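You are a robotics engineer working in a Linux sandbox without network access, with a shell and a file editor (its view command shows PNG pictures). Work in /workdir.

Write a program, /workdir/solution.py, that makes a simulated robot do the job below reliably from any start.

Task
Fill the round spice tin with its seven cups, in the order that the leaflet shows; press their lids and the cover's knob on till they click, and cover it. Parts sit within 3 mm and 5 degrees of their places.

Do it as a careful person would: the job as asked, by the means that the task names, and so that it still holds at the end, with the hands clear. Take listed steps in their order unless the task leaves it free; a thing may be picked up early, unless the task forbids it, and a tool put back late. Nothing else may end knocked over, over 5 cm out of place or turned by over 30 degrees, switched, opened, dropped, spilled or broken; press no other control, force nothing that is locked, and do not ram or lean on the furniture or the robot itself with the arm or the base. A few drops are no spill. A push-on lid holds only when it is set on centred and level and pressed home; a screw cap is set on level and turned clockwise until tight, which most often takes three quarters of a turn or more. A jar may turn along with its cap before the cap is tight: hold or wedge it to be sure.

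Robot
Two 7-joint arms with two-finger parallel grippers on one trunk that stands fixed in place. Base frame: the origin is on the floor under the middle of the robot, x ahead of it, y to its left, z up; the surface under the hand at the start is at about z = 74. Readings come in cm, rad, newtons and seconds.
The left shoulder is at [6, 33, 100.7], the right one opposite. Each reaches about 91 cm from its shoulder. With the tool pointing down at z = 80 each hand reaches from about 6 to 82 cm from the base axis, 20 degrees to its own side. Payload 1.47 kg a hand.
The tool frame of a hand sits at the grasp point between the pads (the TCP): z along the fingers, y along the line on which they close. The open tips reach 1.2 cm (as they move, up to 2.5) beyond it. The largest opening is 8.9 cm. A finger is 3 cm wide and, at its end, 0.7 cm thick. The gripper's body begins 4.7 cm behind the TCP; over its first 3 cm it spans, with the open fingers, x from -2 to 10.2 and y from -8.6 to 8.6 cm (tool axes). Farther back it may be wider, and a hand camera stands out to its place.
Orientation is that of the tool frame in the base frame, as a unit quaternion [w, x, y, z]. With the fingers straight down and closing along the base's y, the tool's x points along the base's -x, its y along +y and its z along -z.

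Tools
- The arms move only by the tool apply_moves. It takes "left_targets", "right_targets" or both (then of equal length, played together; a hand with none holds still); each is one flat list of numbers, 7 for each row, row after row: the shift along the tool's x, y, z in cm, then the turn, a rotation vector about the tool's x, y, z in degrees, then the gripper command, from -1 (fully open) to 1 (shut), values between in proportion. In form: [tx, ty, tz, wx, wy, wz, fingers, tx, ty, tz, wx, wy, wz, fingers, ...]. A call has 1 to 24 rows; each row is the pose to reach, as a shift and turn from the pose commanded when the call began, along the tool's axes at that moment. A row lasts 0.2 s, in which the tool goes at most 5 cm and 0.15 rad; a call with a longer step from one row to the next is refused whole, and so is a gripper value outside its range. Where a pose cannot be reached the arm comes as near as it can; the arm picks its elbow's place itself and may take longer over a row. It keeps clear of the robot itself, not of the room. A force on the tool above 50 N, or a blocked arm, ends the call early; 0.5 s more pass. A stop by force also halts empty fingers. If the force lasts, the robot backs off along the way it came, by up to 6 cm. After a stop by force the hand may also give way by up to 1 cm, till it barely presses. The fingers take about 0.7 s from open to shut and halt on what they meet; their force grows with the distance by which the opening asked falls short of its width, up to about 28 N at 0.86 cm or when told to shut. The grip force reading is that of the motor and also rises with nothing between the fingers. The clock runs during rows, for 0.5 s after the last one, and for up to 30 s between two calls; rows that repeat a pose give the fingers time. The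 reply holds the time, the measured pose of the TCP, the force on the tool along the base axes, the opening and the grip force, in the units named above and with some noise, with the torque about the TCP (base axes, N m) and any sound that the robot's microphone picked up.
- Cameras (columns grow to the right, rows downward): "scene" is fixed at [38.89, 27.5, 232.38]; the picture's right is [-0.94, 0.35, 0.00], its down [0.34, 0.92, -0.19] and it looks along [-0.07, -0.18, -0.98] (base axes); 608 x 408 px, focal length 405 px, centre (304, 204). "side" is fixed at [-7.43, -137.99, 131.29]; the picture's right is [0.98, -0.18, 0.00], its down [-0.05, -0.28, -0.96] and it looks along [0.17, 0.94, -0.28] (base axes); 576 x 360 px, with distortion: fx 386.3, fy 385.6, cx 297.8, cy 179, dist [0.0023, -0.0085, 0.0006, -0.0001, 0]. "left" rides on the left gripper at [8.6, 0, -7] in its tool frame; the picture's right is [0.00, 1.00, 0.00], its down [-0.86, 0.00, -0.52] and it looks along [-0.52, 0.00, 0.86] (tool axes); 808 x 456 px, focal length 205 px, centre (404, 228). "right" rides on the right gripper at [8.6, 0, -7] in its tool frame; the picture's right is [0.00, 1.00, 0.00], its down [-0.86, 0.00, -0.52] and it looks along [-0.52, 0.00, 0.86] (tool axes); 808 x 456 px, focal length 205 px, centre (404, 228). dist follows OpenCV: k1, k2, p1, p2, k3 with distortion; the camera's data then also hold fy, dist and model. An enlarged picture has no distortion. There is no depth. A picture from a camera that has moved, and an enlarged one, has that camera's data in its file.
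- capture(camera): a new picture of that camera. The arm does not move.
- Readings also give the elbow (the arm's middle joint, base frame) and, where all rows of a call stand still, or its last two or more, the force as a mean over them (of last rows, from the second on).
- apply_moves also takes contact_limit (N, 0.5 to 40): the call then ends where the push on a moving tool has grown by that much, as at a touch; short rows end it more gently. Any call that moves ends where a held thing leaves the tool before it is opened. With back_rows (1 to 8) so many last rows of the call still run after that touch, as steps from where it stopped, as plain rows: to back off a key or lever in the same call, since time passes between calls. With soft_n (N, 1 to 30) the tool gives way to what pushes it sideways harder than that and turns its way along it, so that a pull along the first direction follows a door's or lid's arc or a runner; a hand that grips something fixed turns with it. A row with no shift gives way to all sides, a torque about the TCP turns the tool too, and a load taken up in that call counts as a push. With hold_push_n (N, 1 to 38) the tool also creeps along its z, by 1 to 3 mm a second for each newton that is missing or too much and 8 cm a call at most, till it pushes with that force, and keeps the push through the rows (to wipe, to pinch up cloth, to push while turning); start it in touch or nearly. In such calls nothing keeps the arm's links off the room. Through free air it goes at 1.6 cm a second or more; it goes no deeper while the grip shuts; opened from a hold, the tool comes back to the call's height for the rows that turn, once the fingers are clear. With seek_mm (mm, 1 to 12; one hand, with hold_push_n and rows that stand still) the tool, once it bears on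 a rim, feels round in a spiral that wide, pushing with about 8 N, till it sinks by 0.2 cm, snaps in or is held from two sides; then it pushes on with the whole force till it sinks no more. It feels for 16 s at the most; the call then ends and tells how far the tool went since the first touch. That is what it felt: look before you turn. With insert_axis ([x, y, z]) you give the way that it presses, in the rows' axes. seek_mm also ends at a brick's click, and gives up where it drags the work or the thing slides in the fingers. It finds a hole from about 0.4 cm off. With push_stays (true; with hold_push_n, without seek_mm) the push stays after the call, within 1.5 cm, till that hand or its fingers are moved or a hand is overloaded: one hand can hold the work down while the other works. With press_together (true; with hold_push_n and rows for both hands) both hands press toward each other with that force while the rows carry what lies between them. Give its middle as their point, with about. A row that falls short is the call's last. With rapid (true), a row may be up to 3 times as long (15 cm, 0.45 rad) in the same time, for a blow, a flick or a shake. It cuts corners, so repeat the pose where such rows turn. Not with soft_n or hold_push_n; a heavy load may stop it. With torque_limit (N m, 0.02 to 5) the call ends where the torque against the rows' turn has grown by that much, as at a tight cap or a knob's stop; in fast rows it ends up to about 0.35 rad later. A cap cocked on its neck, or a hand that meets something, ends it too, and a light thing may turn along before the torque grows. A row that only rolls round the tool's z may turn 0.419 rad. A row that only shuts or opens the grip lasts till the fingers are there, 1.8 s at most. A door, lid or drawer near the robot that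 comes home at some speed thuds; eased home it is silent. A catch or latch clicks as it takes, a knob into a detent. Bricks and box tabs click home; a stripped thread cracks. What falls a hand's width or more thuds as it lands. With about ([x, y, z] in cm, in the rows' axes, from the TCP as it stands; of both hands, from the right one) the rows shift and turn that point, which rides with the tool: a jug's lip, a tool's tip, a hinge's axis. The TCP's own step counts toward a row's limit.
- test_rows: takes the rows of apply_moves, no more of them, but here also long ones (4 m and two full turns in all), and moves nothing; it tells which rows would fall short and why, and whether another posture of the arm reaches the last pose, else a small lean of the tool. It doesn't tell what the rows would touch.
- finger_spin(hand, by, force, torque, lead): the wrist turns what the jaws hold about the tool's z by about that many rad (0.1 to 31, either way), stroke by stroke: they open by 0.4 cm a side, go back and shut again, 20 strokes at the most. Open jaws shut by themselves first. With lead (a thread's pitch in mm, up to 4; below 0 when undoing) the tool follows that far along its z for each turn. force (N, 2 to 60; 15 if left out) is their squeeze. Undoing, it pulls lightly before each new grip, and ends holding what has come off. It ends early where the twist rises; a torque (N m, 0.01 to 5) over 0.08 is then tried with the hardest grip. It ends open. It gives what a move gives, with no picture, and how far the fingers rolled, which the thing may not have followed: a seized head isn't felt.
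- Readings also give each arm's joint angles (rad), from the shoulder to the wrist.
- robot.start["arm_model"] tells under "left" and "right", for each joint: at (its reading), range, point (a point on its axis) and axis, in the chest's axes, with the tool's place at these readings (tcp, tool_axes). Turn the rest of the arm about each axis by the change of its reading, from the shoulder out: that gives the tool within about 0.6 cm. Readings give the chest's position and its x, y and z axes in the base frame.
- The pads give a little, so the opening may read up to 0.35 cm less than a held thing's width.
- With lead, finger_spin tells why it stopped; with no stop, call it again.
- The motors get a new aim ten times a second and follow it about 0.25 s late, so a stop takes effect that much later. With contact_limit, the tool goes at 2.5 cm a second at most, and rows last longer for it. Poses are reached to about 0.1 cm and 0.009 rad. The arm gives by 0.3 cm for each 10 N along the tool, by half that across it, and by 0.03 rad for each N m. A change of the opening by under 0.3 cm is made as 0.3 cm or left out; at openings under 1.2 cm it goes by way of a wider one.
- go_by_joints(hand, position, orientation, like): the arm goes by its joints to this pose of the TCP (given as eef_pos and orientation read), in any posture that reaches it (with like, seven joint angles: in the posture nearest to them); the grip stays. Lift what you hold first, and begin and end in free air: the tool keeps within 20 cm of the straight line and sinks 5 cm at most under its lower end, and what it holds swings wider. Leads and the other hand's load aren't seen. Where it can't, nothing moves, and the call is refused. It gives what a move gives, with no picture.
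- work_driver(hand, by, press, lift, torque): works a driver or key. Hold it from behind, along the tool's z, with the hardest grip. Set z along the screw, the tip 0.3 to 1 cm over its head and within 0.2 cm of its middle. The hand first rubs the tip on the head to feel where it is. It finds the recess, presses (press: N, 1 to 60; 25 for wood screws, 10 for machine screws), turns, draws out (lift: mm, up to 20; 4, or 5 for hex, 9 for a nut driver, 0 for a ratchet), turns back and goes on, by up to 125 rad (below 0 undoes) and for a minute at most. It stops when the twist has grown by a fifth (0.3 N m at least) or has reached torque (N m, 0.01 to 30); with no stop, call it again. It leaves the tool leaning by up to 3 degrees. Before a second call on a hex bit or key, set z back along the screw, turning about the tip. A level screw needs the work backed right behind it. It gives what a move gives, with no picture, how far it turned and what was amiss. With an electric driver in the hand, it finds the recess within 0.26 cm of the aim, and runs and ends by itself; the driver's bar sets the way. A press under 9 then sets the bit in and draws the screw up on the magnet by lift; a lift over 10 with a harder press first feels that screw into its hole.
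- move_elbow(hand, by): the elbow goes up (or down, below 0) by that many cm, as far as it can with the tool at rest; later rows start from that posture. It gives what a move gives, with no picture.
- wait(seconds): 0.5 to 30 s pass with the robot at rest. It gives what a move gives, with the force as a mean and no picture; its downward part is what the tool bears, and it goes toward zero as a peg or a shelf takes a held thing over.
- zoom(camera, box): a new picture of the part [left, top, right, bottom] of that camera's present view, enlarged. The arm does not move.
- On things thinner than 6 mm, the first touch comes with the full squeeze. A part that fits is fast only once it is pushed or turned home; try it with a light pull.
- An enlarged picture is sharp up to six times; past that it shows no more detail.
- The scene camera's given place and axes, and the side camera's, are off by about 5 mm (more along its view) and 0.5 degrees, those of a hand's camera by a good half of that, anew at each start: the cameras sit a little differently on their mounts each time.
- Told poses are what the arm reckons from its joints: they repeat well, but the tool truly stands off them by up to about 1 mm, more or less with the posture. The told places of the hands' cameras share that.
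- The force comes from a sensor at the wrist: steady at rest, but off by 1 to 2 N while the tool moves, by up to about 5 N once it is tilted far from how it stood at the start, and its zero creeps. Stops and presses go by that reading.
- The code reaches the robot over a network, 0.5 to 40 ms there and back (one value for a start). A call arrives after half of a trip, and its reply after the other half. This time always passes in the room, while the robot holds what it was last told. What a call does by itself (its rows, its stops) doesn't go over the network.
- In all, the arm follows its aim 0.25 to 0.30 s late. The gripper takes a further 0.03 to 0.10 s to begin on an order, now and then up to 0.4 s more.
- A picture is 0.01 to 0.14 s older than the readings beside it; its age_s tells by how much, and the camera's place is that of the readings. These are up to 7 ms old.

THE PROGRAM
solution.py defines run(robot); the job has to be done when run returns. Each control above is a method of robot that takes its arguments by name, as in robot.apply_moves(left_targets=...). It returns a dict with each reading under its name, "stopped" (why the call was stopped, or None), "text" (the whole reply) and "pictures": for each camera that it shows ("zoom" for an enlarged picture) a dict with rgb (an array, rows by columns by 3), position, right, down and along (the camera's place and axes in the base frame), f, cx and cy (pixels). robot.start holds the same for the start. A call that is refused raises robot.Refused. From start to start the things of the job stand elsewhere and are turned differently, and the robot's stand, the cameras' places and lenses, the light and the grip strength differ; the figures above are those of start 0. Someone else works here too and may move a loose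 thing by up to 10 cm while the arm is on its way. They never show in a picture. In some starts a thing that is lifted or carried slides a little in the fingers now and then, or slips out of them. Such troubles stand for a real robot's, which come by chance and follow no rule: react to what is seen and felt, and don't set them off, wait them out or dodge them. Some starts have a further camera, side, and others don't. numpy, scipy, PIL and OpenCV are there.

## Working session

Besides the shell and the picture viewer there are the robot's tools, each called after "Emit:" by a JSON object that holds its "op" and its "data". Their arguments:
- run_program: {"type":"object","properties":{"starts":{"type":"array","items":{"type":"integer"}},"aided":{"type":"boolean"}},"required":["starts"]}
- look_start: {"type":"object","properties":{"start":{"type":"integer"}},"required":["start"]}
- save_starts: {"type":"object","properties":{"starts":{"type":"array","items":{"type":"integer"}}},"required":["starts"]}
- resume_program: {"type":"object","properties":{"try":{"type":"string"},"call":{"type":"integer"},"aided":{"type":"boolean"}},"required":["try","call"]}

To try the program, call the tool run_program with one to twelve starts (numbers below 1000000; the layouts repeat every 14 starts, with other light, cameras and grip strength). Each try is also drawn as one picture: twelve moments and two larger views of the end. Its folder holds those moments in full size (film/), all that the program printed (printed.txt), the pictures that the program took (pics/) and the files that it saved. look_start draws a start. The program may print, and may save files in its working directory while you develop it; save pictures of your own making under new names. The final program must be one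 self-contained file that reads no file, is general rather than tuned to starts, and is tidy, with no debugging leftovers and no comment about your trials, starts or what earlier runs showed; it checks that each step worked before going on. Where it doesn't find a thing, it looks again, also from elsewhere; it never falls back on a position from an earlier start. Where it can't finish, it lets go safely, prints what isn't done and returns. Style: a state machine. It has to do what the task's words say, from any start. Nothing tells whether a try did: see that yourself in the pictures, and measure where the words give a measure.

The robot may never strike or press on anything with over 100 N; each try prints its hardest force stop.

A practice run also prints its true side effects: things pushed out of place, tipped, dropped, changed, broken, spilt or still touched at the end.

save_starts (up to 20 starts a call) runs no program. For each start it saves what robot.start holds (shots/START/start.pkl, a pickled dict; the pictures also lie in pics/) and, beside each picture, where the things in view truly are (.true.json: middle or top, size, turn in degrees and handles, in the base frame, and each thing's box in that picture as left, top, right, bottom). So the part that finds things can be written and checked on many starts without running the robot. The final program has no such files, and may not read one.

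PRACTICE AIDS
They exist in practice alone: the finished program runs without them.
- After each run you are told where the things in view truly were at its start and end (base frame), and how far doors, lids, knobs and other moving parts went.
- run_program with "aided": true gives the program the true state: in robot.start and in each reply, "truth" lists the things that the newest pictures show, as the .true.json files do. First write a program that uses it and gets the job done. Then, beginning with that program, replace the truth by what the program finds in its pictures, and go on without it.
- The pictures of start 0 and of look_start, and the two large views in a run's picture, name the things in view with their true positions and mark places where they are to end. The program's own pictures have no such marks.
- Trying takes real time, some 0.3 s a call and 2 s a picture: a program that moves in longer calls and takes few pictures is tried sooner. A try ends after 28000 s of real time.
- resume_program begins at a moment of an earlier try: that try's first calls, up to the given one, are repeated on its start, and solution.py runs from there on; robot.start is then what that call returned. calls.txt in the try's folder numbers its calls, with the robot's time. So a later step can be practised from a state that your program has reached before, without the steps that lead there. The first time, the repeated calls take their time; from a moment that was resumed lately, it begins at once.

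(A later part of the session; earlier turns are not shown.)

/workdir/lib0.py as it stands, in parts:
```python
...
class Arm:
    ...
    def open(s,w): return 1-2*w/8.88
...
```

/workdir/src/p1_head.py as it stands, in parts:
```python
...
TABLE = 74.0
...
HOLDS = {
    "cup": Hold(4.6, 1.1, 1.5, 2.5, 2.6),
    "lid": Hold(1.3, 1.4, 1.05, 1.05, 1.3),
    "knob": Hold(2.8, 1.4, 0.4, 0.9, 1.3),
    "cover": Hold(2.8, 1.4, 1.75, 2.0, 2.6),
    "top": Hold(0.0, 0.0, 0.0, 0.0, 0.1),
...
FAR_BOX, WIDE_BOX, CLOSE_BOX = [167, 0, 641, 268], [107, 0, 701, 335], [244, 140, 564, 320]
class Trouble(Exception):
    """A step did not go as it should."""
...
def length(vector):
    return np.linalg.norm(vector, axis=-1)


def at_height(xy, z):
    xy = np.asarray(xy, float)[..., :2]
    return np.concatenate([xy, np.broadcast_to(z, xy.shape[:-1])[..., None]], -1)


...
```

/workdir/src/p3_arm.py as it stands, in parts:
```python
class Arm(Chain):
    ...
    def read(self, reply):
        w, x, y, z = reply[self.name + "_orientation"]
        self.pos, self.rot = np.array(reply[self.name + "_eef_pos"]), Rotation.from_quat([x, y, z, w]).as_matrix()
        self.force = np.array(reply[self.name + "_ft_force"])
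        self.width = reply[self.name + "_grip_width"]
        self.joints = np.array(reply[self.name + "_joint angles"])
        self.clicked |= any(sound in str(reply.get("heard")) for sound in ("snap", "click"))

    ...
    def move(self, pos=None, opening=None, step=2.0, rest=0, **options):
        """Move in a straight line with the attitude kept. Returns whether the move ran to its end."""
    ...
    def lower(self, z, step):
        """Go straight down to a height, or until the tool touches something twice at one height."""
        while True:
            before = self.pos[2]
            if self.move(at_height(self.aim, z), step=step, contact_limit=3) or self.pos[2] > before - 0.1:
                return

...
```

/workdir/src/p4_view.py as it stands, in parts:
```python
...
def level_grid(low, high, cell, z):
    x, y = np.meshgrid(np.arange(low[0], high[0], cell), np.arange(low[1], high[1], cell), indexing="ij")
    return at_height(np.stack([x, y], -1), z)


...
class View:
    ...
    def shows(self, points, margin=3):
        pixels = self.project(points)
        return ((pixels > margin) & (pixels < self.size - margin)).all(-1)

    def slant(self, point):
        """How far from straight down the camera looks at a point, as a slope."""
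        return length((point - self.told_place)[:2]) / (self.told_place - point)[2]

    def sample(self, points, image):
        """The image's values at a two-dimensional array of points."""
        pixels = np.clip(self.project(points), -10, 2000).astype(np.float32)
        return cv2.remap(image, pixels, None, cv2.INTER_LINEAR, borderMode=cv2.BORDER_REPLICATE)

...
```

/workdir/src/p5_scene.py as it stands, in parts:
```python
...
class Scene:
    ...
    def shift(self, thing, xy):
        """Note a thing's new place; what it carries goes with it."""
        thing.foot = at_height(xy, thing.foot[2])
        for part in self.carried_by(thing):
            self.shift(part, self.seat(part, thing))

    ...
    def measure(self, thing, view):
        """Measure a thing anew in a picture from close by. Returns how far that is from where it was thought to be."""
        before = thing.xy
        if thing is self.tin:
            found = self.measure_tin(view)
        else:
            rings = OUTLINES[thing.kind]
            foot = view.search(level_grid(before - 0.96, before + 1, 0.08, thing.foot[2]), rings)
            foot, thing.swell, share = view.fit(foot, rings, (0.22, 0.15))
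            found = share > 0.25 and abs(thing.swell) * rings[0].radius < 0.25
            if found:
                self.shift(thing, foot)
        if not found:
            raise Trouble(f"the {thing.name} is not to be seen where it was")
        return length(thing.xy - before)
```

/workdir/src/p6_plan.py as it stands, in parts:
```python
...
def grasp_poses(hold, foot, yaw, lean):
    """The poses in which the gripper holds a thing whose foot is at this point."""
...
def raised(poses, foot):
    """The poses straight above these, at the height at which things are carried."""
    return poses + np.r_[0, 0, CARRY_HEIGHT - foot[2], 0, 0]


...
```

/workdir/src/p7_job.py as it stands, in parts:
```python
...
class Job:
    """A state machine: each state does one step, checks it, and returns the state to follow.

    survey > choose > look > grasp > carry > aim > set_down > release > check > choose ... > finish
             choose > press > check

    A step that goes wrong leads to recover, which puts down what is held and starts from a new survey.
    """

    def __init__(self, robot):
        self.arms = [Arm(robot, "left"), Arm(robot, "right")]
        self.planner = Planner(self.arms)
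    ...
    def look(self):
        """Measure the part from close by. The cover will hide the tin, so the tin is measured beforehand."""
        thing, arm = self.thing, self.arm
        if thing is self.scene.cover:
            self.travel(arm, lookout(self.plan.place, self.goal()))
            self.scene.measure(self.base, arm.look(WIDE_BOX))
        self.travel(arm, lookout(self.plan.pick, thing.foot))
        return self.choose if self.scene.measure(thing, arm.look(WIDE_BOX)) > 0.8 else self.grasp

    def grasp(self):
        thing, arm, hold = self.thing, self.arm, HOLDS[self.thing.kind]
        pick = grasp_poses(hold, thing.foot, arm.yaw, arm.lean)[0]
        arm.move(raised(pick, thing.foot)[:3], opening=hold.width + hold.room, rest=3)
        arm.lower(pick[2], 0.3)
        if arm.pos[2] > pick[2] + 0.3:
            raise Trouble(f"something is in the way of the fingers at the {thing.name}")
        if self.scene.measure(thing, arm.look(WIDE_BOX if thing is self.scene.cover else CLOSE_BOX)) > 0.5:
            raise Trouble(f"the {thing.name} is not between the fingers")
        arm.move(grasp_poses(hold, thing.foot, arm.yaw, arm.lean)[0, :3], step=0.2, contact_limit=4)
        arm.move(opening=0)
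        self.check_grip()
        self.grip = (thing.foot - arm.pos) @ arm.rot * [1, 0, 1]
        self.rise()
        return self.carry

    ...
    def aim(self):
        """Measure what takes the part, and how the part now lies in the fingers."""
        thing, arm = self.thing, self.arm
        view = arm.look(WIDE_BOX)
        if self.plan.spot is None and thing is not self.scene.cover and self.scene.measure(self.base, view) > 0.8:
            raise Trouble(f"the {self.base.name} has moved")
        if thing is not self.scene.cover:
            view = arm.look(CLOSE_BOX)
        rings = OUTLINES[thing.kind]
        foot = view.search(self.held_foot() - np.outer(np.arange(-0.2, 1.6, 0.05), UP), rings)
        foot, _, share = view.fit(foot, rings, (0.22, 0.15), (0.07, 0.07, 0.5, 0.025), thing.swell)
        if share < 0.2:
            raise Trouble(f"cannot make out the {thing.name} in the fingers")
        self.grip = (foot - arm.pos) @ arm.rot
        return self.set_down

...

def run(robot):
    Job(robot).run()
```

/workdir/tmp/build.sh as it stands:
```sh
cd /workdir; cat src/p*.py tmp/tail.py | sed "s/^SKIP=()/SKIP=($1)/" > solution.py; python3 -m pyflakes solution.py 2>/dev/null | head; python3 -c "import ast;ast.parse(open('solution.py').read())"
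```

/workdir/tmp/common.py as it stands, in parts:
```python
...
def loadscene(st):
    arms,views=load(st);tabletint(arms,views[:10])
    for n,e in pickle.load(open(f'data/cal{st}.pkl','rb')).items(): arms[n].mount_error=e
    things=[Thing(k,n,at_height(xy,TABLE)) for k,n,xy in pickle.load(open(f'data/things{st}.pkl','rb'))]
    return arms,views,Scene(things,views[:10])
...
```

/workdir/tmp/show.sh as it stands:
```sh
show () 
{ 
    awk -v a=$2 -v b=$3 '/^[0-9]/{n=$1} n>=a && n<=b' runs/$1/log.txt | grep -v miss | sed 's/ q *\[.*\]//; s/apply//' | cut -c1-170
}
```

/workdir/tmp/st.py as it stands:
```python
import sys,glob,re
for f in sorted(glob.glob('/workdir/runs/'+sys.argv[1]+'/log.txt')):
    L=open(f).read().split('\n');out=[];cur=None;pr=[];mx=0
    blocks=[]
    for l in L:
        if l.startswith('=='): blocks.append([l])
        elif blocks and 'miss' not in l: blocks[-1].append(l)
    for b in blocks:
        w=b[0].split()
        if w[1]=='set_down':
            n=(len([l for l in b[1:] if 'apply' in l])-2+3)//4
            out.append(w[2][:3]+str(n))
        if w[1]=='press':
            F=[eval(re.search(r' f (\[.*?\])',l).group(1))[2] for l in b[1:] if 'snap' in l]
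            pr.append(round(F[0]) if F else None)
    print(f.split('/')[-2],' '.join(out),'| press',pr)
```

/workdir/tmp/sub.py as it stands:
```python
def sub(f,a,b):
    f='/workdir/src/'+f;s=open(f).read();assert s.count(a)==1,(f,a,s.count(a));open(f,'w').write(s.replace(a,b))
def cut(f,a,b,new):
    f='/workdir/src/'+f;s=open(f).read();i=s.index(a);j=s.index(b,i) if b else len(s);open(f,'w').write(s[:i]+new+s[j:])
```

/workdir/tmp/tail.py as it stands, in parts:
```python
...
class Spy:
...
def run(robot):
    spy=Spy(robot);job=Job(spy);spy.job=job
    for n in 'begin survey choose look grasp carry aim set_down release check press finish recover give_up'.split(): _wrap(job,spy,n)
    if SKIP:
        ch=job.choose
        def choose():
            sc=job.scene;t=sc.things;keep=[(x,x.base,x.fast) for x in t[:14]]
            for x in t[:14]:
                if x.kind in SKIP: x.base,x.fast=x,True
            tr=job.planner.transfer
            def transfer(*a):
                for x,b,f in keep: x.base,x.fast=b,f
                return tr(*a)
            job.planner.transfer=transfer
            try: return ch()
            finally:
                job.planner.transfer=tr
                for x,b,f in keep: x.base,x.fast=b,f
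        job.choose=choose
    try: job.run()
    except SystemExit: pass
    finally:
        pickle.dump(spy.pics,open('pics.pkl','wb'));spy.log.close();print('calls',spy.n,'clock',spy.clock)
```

```bash
cd /workdir; python3 - <<'E'
exec(open('/workdir/tmp/sub.py').read())
cut('p7_job.py','    def grasp(self):','        arm.move(opening=0)','''    def approach(self):
        """Bring the open fingers down round the part, looking just above it and again when there."""
        thing, arm, hold = self.thing, self.arm, HOLDS[self.thing.kind]
        pick = grasp_poses(hold, thing.foot, arm.yaw, arm.lean)[0]
        arm.move(raised(pick, thing.foot)[:3], opening=hold.width + hold.room, rest=3)
        for z, step in ((pick[2] + 3, 0.3), (pick[2], 0.15)):
            arm.lower(z, step)
            if arm.pos[2] > z + 0.3:
                raise Trouble(f"something is in the way of the fingers at the {thing.name}")
            if self.scene.measure(thing, arm.look(WIDE_BOX if thing is self.scene.cover else CLOSE_BOX)) > 0.6:
                raise Trouble(f"the {thing.name} has moved")
            arm.move(at_height(grasp_poses(hold, thing.foot, arm.yaw, arm.lean)[0], z), step=0.2, contact_limit=4)
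        return self.grasp

    def grasp(self):
        thing, arm = self.thing, self.arm
''')
sub('p7_job.py','> 0.8 else self.grasp','> 0.8 else self.approach')
sub('p7_job.py','self.grip = (foot - arm.pos) @ arm.rot\n','self.grip = (foot - arm.pos) @ arm.rot * [1, 0, 1]\n')
sub('p7_job.py','look > grasp','look > approach > grasp')
sub('p5_scene.py','''            if found:
                self.shift(thing, foot)''','''            if found and view.slant(thing.top) < 2:
                self.shift(thing, foot)''')
sub('p5_scene.py','''Returns how far that is from where it was thought to be."""''','''Returns how far that is from where it was thought
        to be. A picture that only grazes the thing bears it out, but does not place it."""''')
s=open('tmp/tail.py').read()
s=s.replace("choose look grasp","choose look approach grasp")
s=s.replace("def run(robot):\n    spy=Spy(robot);job=Job(spy);spy.job=job\n","""_fp=feeling_pattern
def run(robot):
    global feeling_pattern
    spy=Spy(robot);job=Job(spy);spy.job=job
    def feeling_pattern(*a):
        for o in _fp(*a): print('   probe',o,file=spy.log);yield o
""")
open('tmp/tail.py','w').write(s)
s=open('tmp/st.py').read()
s=s.replace("n=(len([l for l in b[1:] if 'apply' in l])-2+3)//4\n            out.append(w[2][:3]+str(n))","n=len([l for l in b[1:] if 'probe' in l])\n            if n!=1: out.append(w[2][:3]+str(n)+'@'+b[1].split()[0])")
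open('tmp/st.py','w').write(s)
E
sh tmp/build.sh
```

```text
(no output)
```

Emit:
{"op": "run_program", "data": {"starts": [101,103,105,106,107,108,109,110], "aided": true}}

```text
start 101: the program ran to its end; ended at 967 s after 623 calls; force stops 0; side effects: none; picture: runs/016_start101/film.png
truly, at the start (base frame, cm): turmeric cup middle [78.1, -28.3, 76.0], turned -154.0 degrees; chilli powder cup middle [62.4, -8.1, 76.0], turned 109.0 degrees; urad dal cup middle [49.5, -20.4, 76.0], turned -18.0 degrees; mustard seed cup middle [38.1, 9.8, 76.0], turned -6.0 degrees; masoor dal cup middle [50.9, -27.7, 76.0], turned -88.0 degrees; cardamom cup middle [65.2, -28.2, 76.0], turned 77.0 degrees; cumin cup middle [37.1, -26.8, 76.0], turned -112.0 degrees; big steel cover middle [64.4, 30.3, 75.2], turned 90.0 degrees; window cup lid middle [49.2, 26.2, 75.0], turned 112.0 degrees; window cup lid middle [36.2, 22.8, 75.0], turned 180.0 degrees; window cup lid middle [32.3, 31.9, 75.0], turned -89.0 degrees; window cup lid middle [42.9, -8.3, 75.0], turned 150.0 degrees; window cup lid middle [51.6, -11.3, 75.0], turned -78.0 degrees; window cup lid middle [71.5, -8.8, 75.0], turned 66.0 degrees; window cup lid middle [68.8, -20.9, 75.0], turned -177.0 degrees; black cover knob middle [43.4, -34.6, 75.4], turned -126.0 degrees
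truly, at the end (base frame, cm): turmeric cup middle [58.6, 6.5, 76.4], turned -121.0 degrees; chilli powder cup middle [58.7, 0.5, 76.4], turned 44.0 degrees; urad dal cup middle [64.0, 3.4, 76.4], turned 67.0 degrees; mustard seed cup middle [64.0, 9.5, 76.4], turned 57.0 degrees; masoor dal cup middle [58.6, 12.7, 76.4], turned 2.0 degrees; cardamom cup middle [53.2, 9.7, 76.4], turned 9.0 degrees; cumin cup middle [53.3, 3.5, 76.4], turned -106.0 degrees; big steel cover middle [58.6, 6.6, 80.8], turned 66.0 degrees; window cup lid middle [58.6, 6.5, 78.7], turned 93.0 degrees; window cup lid middle [64.0, 9.5, 78.7], turned 177.0 degrees; window cup lid middle [53.2, 9.7, 78.7], turned -113.0 degrees; window cup lid middle [53.3, 3.5, 78.7], turned 167.0 degrees; window cup lid middle [64.0, 3.4, 78.7], turned -61.0 degrees; window cup lid middle [58.7, 0.5, 78.7], turned 36.0 degrees; window cup lid middle [58.6, 12.7, 78.7], turned -148.0 degrees; black cover knob middle [58.6, 6.6, 82.3], turned -129.0 degrees
The tin is filled and covered.
calls 623 clock 967.2

start 103: the program ran to its end; ended at 938 s after 600 calls; force stops 0; side effects: none; picture: runs/016_start103/film.png
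truly, at the start (base frame, cm): turmeric cup middle [74.2, -14.3, 76.0], turned 116.0 degrees; chilli powder cup middle [82.8, -17.7, 76.0], turned -45.0 degrees; urad dal cup middle [35.4, -9.5, 76.0], turned 133.0 degrees; mustard seed cup middle [45.3, 9.5, 76.0], turned 100.0 degrees; masoor dal cup middle [37.2, 3.4, 76.0], turned 143.0 degrees; cardamom cup middle [58.4, 3.6, 76.0], turned 78.0 degrees; cumin cup middle [55.2, -16.7, 76.0], turned 155.0 degrees; big steel cover middle [67.7, 39.2, 75.2], turned 89.0 degrees; window cup lid middle [62.0, 57.4, 75.0], turned 138.0 degrees; window cup lid middle [50.9, 34.2, 75.0], turned 92.0 degrees; window cup lid middle [34.8, 43.0, 75.0], turned -1.0 degrees; window cup lid middle [73.7, -0.6, 75.0], turned -31.0 degrees; window cup lid middle [44.7, -15.1, 75.0], turned 92.0 degrees; window cup lid middle [47.2, -0.9, 75.0], turned 37.0 degrees; window cup lid middle [55.8, -8.6, 75.0], turned 113.0 degrees; black cover knob middle [76.8, 9.9, 75.4], turned 19.0 degrees
truly, at the end (base frame, cm): turmeric cup middle [60.4, 17.9, 76.4], turned 144.0 degrees; chilli powder cup middle [60.1, 11.6, 76.4], turned 39.0 degrees; urad dal cup middle [65.7, 14.5, 76.4], turned 146.0 degrees; mustard seed cup middle [65.8, 20.6, 76.4], turned 155.0 degrees; masoor dal cup middle [60.8, 24.1, 76.4], turned 94.0 degrees; cardamom cup middle [55.2, 21.1, 76.4], turned 101.0 degrees; cumin cup middle [54.9, 15.0, 76.4], turned -145.0 degrees; big steel cover middle [60.4, 17.9, 80.8], turned 68.0 degrees; window cup lid middle [60.8, 24.1, 78.7], turned -136.0 degrees; window cup lid middle [65.8, 20.6, 78.7], turned 79.0 degrees; window cup lid middle [55.2, 21.1, 78.7], turned -131.0 degrees; window cup lid middle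 [65.7, 14.5, 78.7], turned -22.0 degrees; window cup lid middle [54.9, 15.0, 78.7], turned 123.0 degrees; window cup lid middle [60.4, 17.9, 78.7], turned 59.0 degrees; window cup lid middle [60.1, 11.6, 78.7], turned 132.0 degrees; black cover knob middle [60.4, 17.9, 82.3], turned 133.0 degrees
The tin is filled and covered.
calls 600 clock 938.0

start 105: the program ran to its end; ended at 996 s after 653 calls; force stops 0; side effects: none; picture: runs/016_start105/film.png
truly, at the start (base frame, cm): turmeric cup middle [43.2, -1.2, 76.0], turned -31.0 degrees; chilli powder cup middle [67.7, -22.5, 76.0], turned 91.0 degrees; urad dal cup middle [32.9, -0.6, 76.0], turned 14.0 degrees; mustard seed cup middle [49.6, 25.4, 76.0], turned -140.0 degrees; masoor dal cup middle [58.2, -22.0, 76.0], turned 81.0 degrees; cardamom cup middle [31.4, -13.4, 76.0], turned 9.0 degrees; cumin cup middle [48.3, -13.4, 76.0], turned 159.0 degrees; big steel cover middle [68.2, 33.1, 75.2], turned 89.0 degrees; window cup lid middle [37.2, 20.4, 75.0], turned -51.0 degrees; window cup lid middle [57.8, 48.3, 75.0], turned -71.0 degrees; window cup lid middle [45.7, 43.1, 75.0], turned 75.0 degrees; window cup lid middle [60.6, -13.8, 75.0], turned -26.0 degrees; window cup lid middle [45.0, -21.4, 75.0], turned -168.0 degrees; window cup lid middle [74.7, -5.1, 75.0], turned 97.0 degrees; window cup lid middle [73.9, -15.8, 75.0], turned -178.0 degrees; black cover knob middle [87.4, -18.2, 75.4], turned 153.0 degrees
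truly, at the end (base frame, cm): turmeric cup middle [59.9, 9.8, 76.4], turned -12.0 degrees; chilli powder cup middle [59.9, 3.6, 76.4], turned 156.0 degrees; urad dal cup middle [65.3, 6.6, 76.4], turned 20.0 degrees; mustard seed cup middle [65.3, 12.7, 76.4], turned -100.0 degrees; masoor dal cup middle [60.0, 15.8, 76.4], turned 140.0 degrees; cardamom cup middle [54.7, 12.8, 76.4], turned -70.0 degrees; cumin cup middle [54.6, 6.6, 76.4], turned 152.0 degrees; big steel cover middle [59.9, 9.7, 80.8], turned 66.0 degrees; window cup lid middle [59.9, 9.8, 78.7], turned -52.0 degrees; window cup lid middle [60.0, 15.8, 78.7], turned 0.0 degrees; window cup lid middle [54.7, 12.8, 78.7], turned 38.0 degrees; window cup lid middle [65.3, 6.6, 78.7], turned -12.0 degrees; window cup lid middle [54.6, 6.6, 78.7], turned -146.0 degrees; window cup lid middle [65.3, 12.7, 78.7], turned 107.0 degrees; window cup lid middle [59.9, 3.6, 78.7], turned -143.0 degrees; black cover knob middle [59.9, 9.7, 82.3], turned 174.0 degrees
The tin is filled and covered.
calls 653 clock 996.0

start 106: the program ran to its end; ended at 1236 s after 816 calls; force stops 0; side effects: none; picture: runs/016_start106/film.png
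truly, at the start (base frame, cm): turmeric cup middle [42.4, -24.4, 76.0], turned -149.0 degrees; chilli powder cup middle [62.6, -13.3, 76.0], turned 70.0 degrees; urad dal cup middle [40.3, 3.0, 76.0], turned -89.0 degrees; mustard seed cup middle [51.4, -4.5, 76.0], turned 87.0 degrees; masoor dal cup middle [30.7, -16.0, 76.0], turned -71.0 degrees; cardamom cup middle [67.3, -21.2, 76.0], turned -132.0 degrees; cumin cup middle [50.0, -16.0, 76.0], turned 14.0 degrees; big steel cover middle [66.0, 43.4, 75.2], turned -4.0 degrees; window cup lid middle [43.6, 29.4, 75.0], turned -95.0 degrees; window cup lid middle [30.0, 24.7, 75.0], turned -47.0 degrees; window cup lid middle [34.3, 11.4, 75.0], turned -66.0 degrees; window cup lid middle [73.8, -3.3, 75.0], turned 100.0 degrees; window cup lid middle [71.8, -11.8, 75.0], turned -94.0 degrees; window cup lid middle [42.3, -4.2, 75.0], turned -161.0 degrees; window cup lid middle [76.7, -22.3, 75.0], turned 99.0 degrees; black cover knob middle [86.8, -22.3, 75.4], turned 136.0 degrees
truly, at the end (base frame, cm): turmeric cup middle [59.0, 11.5, 76.4], turned -123.0 degrees; chilli powder cup middle [59.1, 5.3, 76.4], turned 136.0 degrees; urad dal cup middle [64.5, 8.7, 76.4], turned -85.0 degrees; mustard seed cup middle [64.3, 14.8, 76.4], turned 158.0 degrees; masoor dal cup middle [58.9, 17.6, 76.4], turned -59.0 degrees; cardamom cup middle [53.5, 14.5, 76.4], turned 176.0 degrees; cumin cup middle [53.7, 8.2, 76.4], turned 12.0 degrees; big steel cover middle [59.1, 11.5, 80.8], turned -35.0 degrees; window cup lid middle [64.5, 8.7, 78.7], turned -112.0 degrees; window cup lid middle [53.7, 8.2, 78.7], turned -49.0 degrees; window cup lid middle [53.5, 14.5, 78.7], turned -51.0 degrees; window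 cup lid middle [64.3, 14.8, 78.7], turned -159.0 degrees; window cup lid middle [59.0, 11.5, 78.7], turned -138.0 degrees; window cup lid middle [58.9, 17.6, 78.7], turned 134.0 degrees; black cover knob middle [59.1, 11.5, 82.3], turned -155.0 degrees; thumb nut middle [51.0, -29.6, 74.8], turned 91.0 degrees
[call 190] In grasp: the hand was stopped on its way up.
[call 340] In approach: the lid is not to be seen where it was.
[call 740] In grasp: the hand was stopped on its way up.
The tin is filled and covered.
calls 816 clock 1235.5

start 107: the program ran to its end; ended at 996 s after 655 calls; force stops 0; side effects: none; picture: runs/016_start107/film.png
truly, at the start (base frame, cm): turmeric cup middle [39.7, 16.1, 76.0], turned 155.0 degrees; chilli powder cup middle [67.1, -1.1, 76.0], turned 98.0 degrees; urad dal cup middle [45.0, -10.4, 76.0], turned -31.0 degrees; mustard seed cup middle [44.2, -0.2, 76.0], turned -12.0 degrees; masoor dal cup middle [55.6, -18.6, 76.0], turned -90.0 degrees; cardamom cup middle [70.6, -22.1, 76.0], turned -82.0 degrees; cumin cup middle [35.0, -5.7, 76.0], turned 7.0 degrees; big steel cover middle [69.5, 42.6, 75.2], turned 86.0 degrees; window cup lid middle [47.8, 36.8, 75.0], turned 85.0 degrees; window cup lid middle [55.4, 52.1, 75.0], turned 3.0 degrees; window cup lid middle [40.0, 26.1, 75.0], turned -2.0 degrees; window cup lid middle [80.8, -19.7, 75.0], turned 179.0 degrees; window cup lid middle [55.9, -8.2, 75.0], turned -127.0 degrees; window cup lid middle [65.0, -9.1, 75.0], turned 58.0 degrees; window cup lid middle [75.1, -10.4, 75.0], turned 72.0 degrees; black cover knob middle [58.5, -0.2, 75.4], turned 82.0 degrees
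truly, at the end (base frame, cm): turmeric cup middle [61.6, 14.1, 76.4], turned 162.0 degrees; chilli powder cup middle [61.3, 8.0, 76.4], turned 129.0 degrees; urad dal cup middle [66.8, 10.8, 76.4], turned -24.0 degrees; mustard seed cup middle [67.1, 17.0, 76.4], turned 51.0 degrees; masoor dal cup middle [62.0, 20.3, 76.4], turned -133.0 degrees; cardamom cup middle [56.5, 17.5, 76.4], turned 38.0 degrees; cumin cup middle [56.2, 11.3, 76.4], turned 79.0 degrees; big steel cover middle [61.6, 14.1, 80.8], turned 59.0 degrees; window cup lid middle [66.8, 10.8, 78.7], turned 60.0 degrees; window cup lid middle [62.0, 20.3, 78.7], turned 60.0 degrees; window cup lid middle [61.6, 14.1, 78.7], turned -9.0 degrees; window cup lid middle [56.2, 11.3, 78.7], turned -151.0 degrees; window cup lid middle [61.3, 8.0, 78.7], turned -111.0 degrees; window cup lid middle [67.1, 17.0, 78.7], turned 79.0 degrees; window cup lid middle [56.5, 17.5, 78.7], turned 126.0 degrees; black cover knob middle [61.6, 14.1, 82.3], turned 137.0 degrees
[call 74] In approach: the mustard is not to be seen where it was.
The tin is filled and covered.
calls 655 clock 996.5

start 108: the program ran to its end; ended at 979 s after 622 calls; force stops 0; side effects: none; picture: runs/016_start108/film.png
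truly, at the start (base frame, cm): turmeric cup middle [69.7, -7.2, 76.0], turned 59.0 degrees; chilli powder cup middle [78.2, 10.2, 76.0], turned 96.0 degrees; urad dal cup middle [37.8, -13.4, 76.0], turned -29.0 degrees; mustard seed cup middle [48.3, 13.5, 76.0], turned -30.0 degrees; masoor dal cup middle [80.9, -12.8, 76.0], turned -126.0 degrees; cardamom cup middle [66.5, 1.9, 76.0], turned 92.0 degrees; cumin cup middle [47.1, 5.0, 76.0], turned -14.0 degrees; big steel cover middle [74.2, 40.9, 75.2], turned 85.0 degrees; window cup lid middle [58.2, 56.2, 75.0], turned -147.0 degrees; window cup lid middle [57.9, 37.3, 75.0], turned 111.0 degrees; window cup lid middle [46.1, 41.7, 75.0], turned -24.0 degrees; window cup lid middle [51.3, -14.1, 75.0], turned -47.0 degrees; window cup lid middle [72.4, -15.8, 75.0], turned -162.0 degrees; window cup lid middle [73.7, 2.0, 75.0], turned 93.0 degrees; window cup lid middle [49.8, -4.8, 75.0], turned 29.0 degrees; black cover knob middle [57.2, 2.6, 75.4], turned 109.0 degrees
truly, at the end (base frame, cm): turmeric cup middle [63.3, 18.0, 76.4], turned 77.0 degrees; chilli powder cup middle [62.9, 11.8, 76.4], turned -39.0 degrees; urad dal cup middle [68.5, 14.6, 76.4], turned -18.0 degrees; mustard seed cup middle [68.7, 20.7, 76.4], turned 19.0 degrees; masoor dal cup middle [63.6, 24.1, 76.4], turned -134.0 degrees; cardamom cup middle [58.1, 21.3, 76.4], turned 73.0 degrees; cumin cup middle [57.8, 15.3, 76.4], turned -42.0 degrees; big steel cover middle [63.3, 18.0, 80.8], turned 64.0 degrees; window cup lid middle [63.6, 24.1, 78.7], turned -75.0 degrees; window cup lid middle [68.5, 14.6, 78.7], turned 90.0 degrees; window cup lid middle [58.1, 21.3, 78.7], turned -49.0 degrees; window cup lid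 middle [68.7, 20.7, 78.7], turned -32.0 degrees; window cup lid middle [57.8, 15.3, 78.7], turned -134.0 degrees; window cup lid middle [62.9, 11.8, 78.7], turned 96.0 degrees; window cup lid middle [63.3, 18.0, 78.7], turned 55.0 degrees; black cover knob middle [63.3, 18.0, 82.3], turned 154.0 degrees
The tin is filled and covered.
calls 622 clock 978.8

start 109: the program ran to its end; ended at 973 s after 625 calls; force stops 0; side effects: none; picture: runs/016_start109/film.png
truly, at the start (base frame, cm): turmeric cup middle [74.2, -26.1, 76.0], turned 177.0 degrees; chilli powder cup middle [67.0, -7.0, 76.0], turned 80.0 degrees; urad dal cup middle [31.8, 6.9, 76.0], turned -16.0 degrees; mustard seed cup middle [42.8, 8.8, 76.0], turned -119.0 degrees; masoor dal cup middle [62.4, -24.8, 76.0], turned -81.0 degrees; cardamom cup middle [59.2, -13.1, 76.0], turned -178.0 degrees; cumin cup middle [39.4, -4.1, 76.0], turned 10.0 degrees; big steel cover middle [68.4, 33.4, 75.2], turned 89.0 degrees; window cup lid middle [49.9, 29.2, 75.0], turned -65.0 degrees; window cup lid middle [42.7, 38.0, 75.0], turned -84.0 degrees; window cup lid middle [43.9, 18.0, 75.0], turned 11.0 degrees; window cup lid middle [45.1, -16.3, 75.0], turned 11.0 degrees; window cup lid middle [82.5, -21.2, 75.0], turned -82.0 degrees; window cup lid middle [75.1, 0.5, 75.0], turned 88.0 degrees; window cup lid middle [67.6, -17.5, 75.0], turned -85.0 degrees; black cover knob middle [75.3, -16.7, 75.4], turned -120.0 degrees
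truly, at the end (base frame, cm): turmeric cup middle [60.3, 8.5, 76.4], turned -152.0 degrees; chilli powder cup middle [60.2, 2.2, 76.4], turned 146.0 degrees; urad dal cup middle [65.6, 5.2, 76.4], turned -16.0 degrees; mustard seed cup middle [65.9, 11.2, 76.4], turned -57.0 degrees; masoor dal cup middle [60.7, 14.5, 76.4], turned 1.0 degrees; cardamom cup middle [55.1, 11.8, 76.4], turned 179.0 degrees; cumin cup middle [55.0, 5.5, 76.4], turned -14.0 degrees; big steel cover middle [60.4, 8.4, 80.8], turned 64.0 degrees; window cup lid middle [60.3, 8.5, 78.7], turned -84.0 degrees; window cup lid middle [55.0, 5.5, 78.7], turned -121.0 degrees; window cup lid middle [65.6, 5.2, 78.7], turned 7.0 degrees; window cup lid middle [65.9, 11.2, 78.7], turned 43.0 degrees; window cup lid middle [60.7, 14.5, 78.7], turned -50.0 degrees; window cup lid middle [55.1, 11.8, 78.7], turned 90.0 degrees; window cup lid middle [60.2, 2.2, 78.7], turned -67.0 degrees; black cover knob middle [60.4, 8.4, 82.3], turned -117.0 degrees
The tin is filled and covered.
calls 625 clock 973.2

start 110: the program ran to its end; ended at 1017 s after 649 calls; force stops 0; side effects: none; picture: runs/016_start110/film.png
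truly, at the start (base frame, cm): turmeric cup middle [47.8, -14.3, 76.0], turned 96.0 degrees; chilli powder cup middle [73.3, -5.0, 76.0], turned 95.0 degrees; urad dal cup middle [50.3, -22.8, 76.0], turned 100.0 degrees; mustard seed cup middle [46.4, -2.6, 76.0], turned 116.0 degrees; masoor dal cup middle [61.8, -21.1, 76.0], turned -92.0 degrees; cardamom cup middle [79.2, -19.8, 76.0], turned -131.0 degrees; cumin cup middle [60.1, -5.5, 76.0], turned -34.0 degrees; big steel cover middle [69.8, 34.3, 75.2], turned 95.0 degrees; window cup lid middle [44.4, 32.3, 75.0], turned 111.0 degrees; window cup lid middle [41.5, 41.0, 75.0], turned 160.0 degrees; window cup lid middle [51.2, 42.6, 75.0], turned 143.0 degrees; window cup lid middle [66.2, -13.0, 75.0], turned 99.0 degrees; window cup lid middle [71.6, -23.6, 75.0], turned 100.0 degrees; window cup lid middle [80.6, -6.7, 75.0], turned -172.0 degrees; window cup lid middle [91.2, -19.0, 75.0], turned -74.0 degrees; black cover knob middle [44.5, -24.8, 75.4], turned 63.0 degrees
truly, at the end (base frame, cm): turmeric cup middle [63.8, 10.3, 76.4], turned 124.0 degrees; chilli powder cup middle [64.3, 4.1, 76.4], turned 161.0 degrees; urad dal cup middle [69.4, 7.8, 76.4], turned 172.0 degrees; mustard seed cup middle [68.9, 13.8, 76.4], turned -170.0 degrees; masoor dal cup middle [63.3, 16.4, 76.4], turned -89.0 degrees; cardamom cup middle [58.2, 12.8, 76.4], turned -9.0 degrees; cumin cup middle [58.8, 6.6, 76.4], turned -38.0 degrees; big steel cover middle [63.8, 10.3, 80.8], turned 73.0 degrees; window cup lid middle [68.9, 13.8, 78.7], turned 94.0 degrees; window cup lid middle [69.4, 7.8, 78.7], turned 123.0 degrees; window cup lid middle [64.3, 4.1, 78.7], turned 105.0 degrees; window cup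 lid middle [63.8, 10.3, 78.7], turned 117.0 degrees; window cup lid middle [58.8, 6.6, 78.7], turned 129.0 degrees; window cup lid middle [58.2, 12.8, 78.7], turned -149.0 degrees; window cup lid middle [63.3, 16.4, 78.7], turned -21.0 degrees; black cover knob middle [63.8, 10.3, 82.3], turned 120.0 degrees
The tin is filled and covered.
calls 649 clock 1017.4
```

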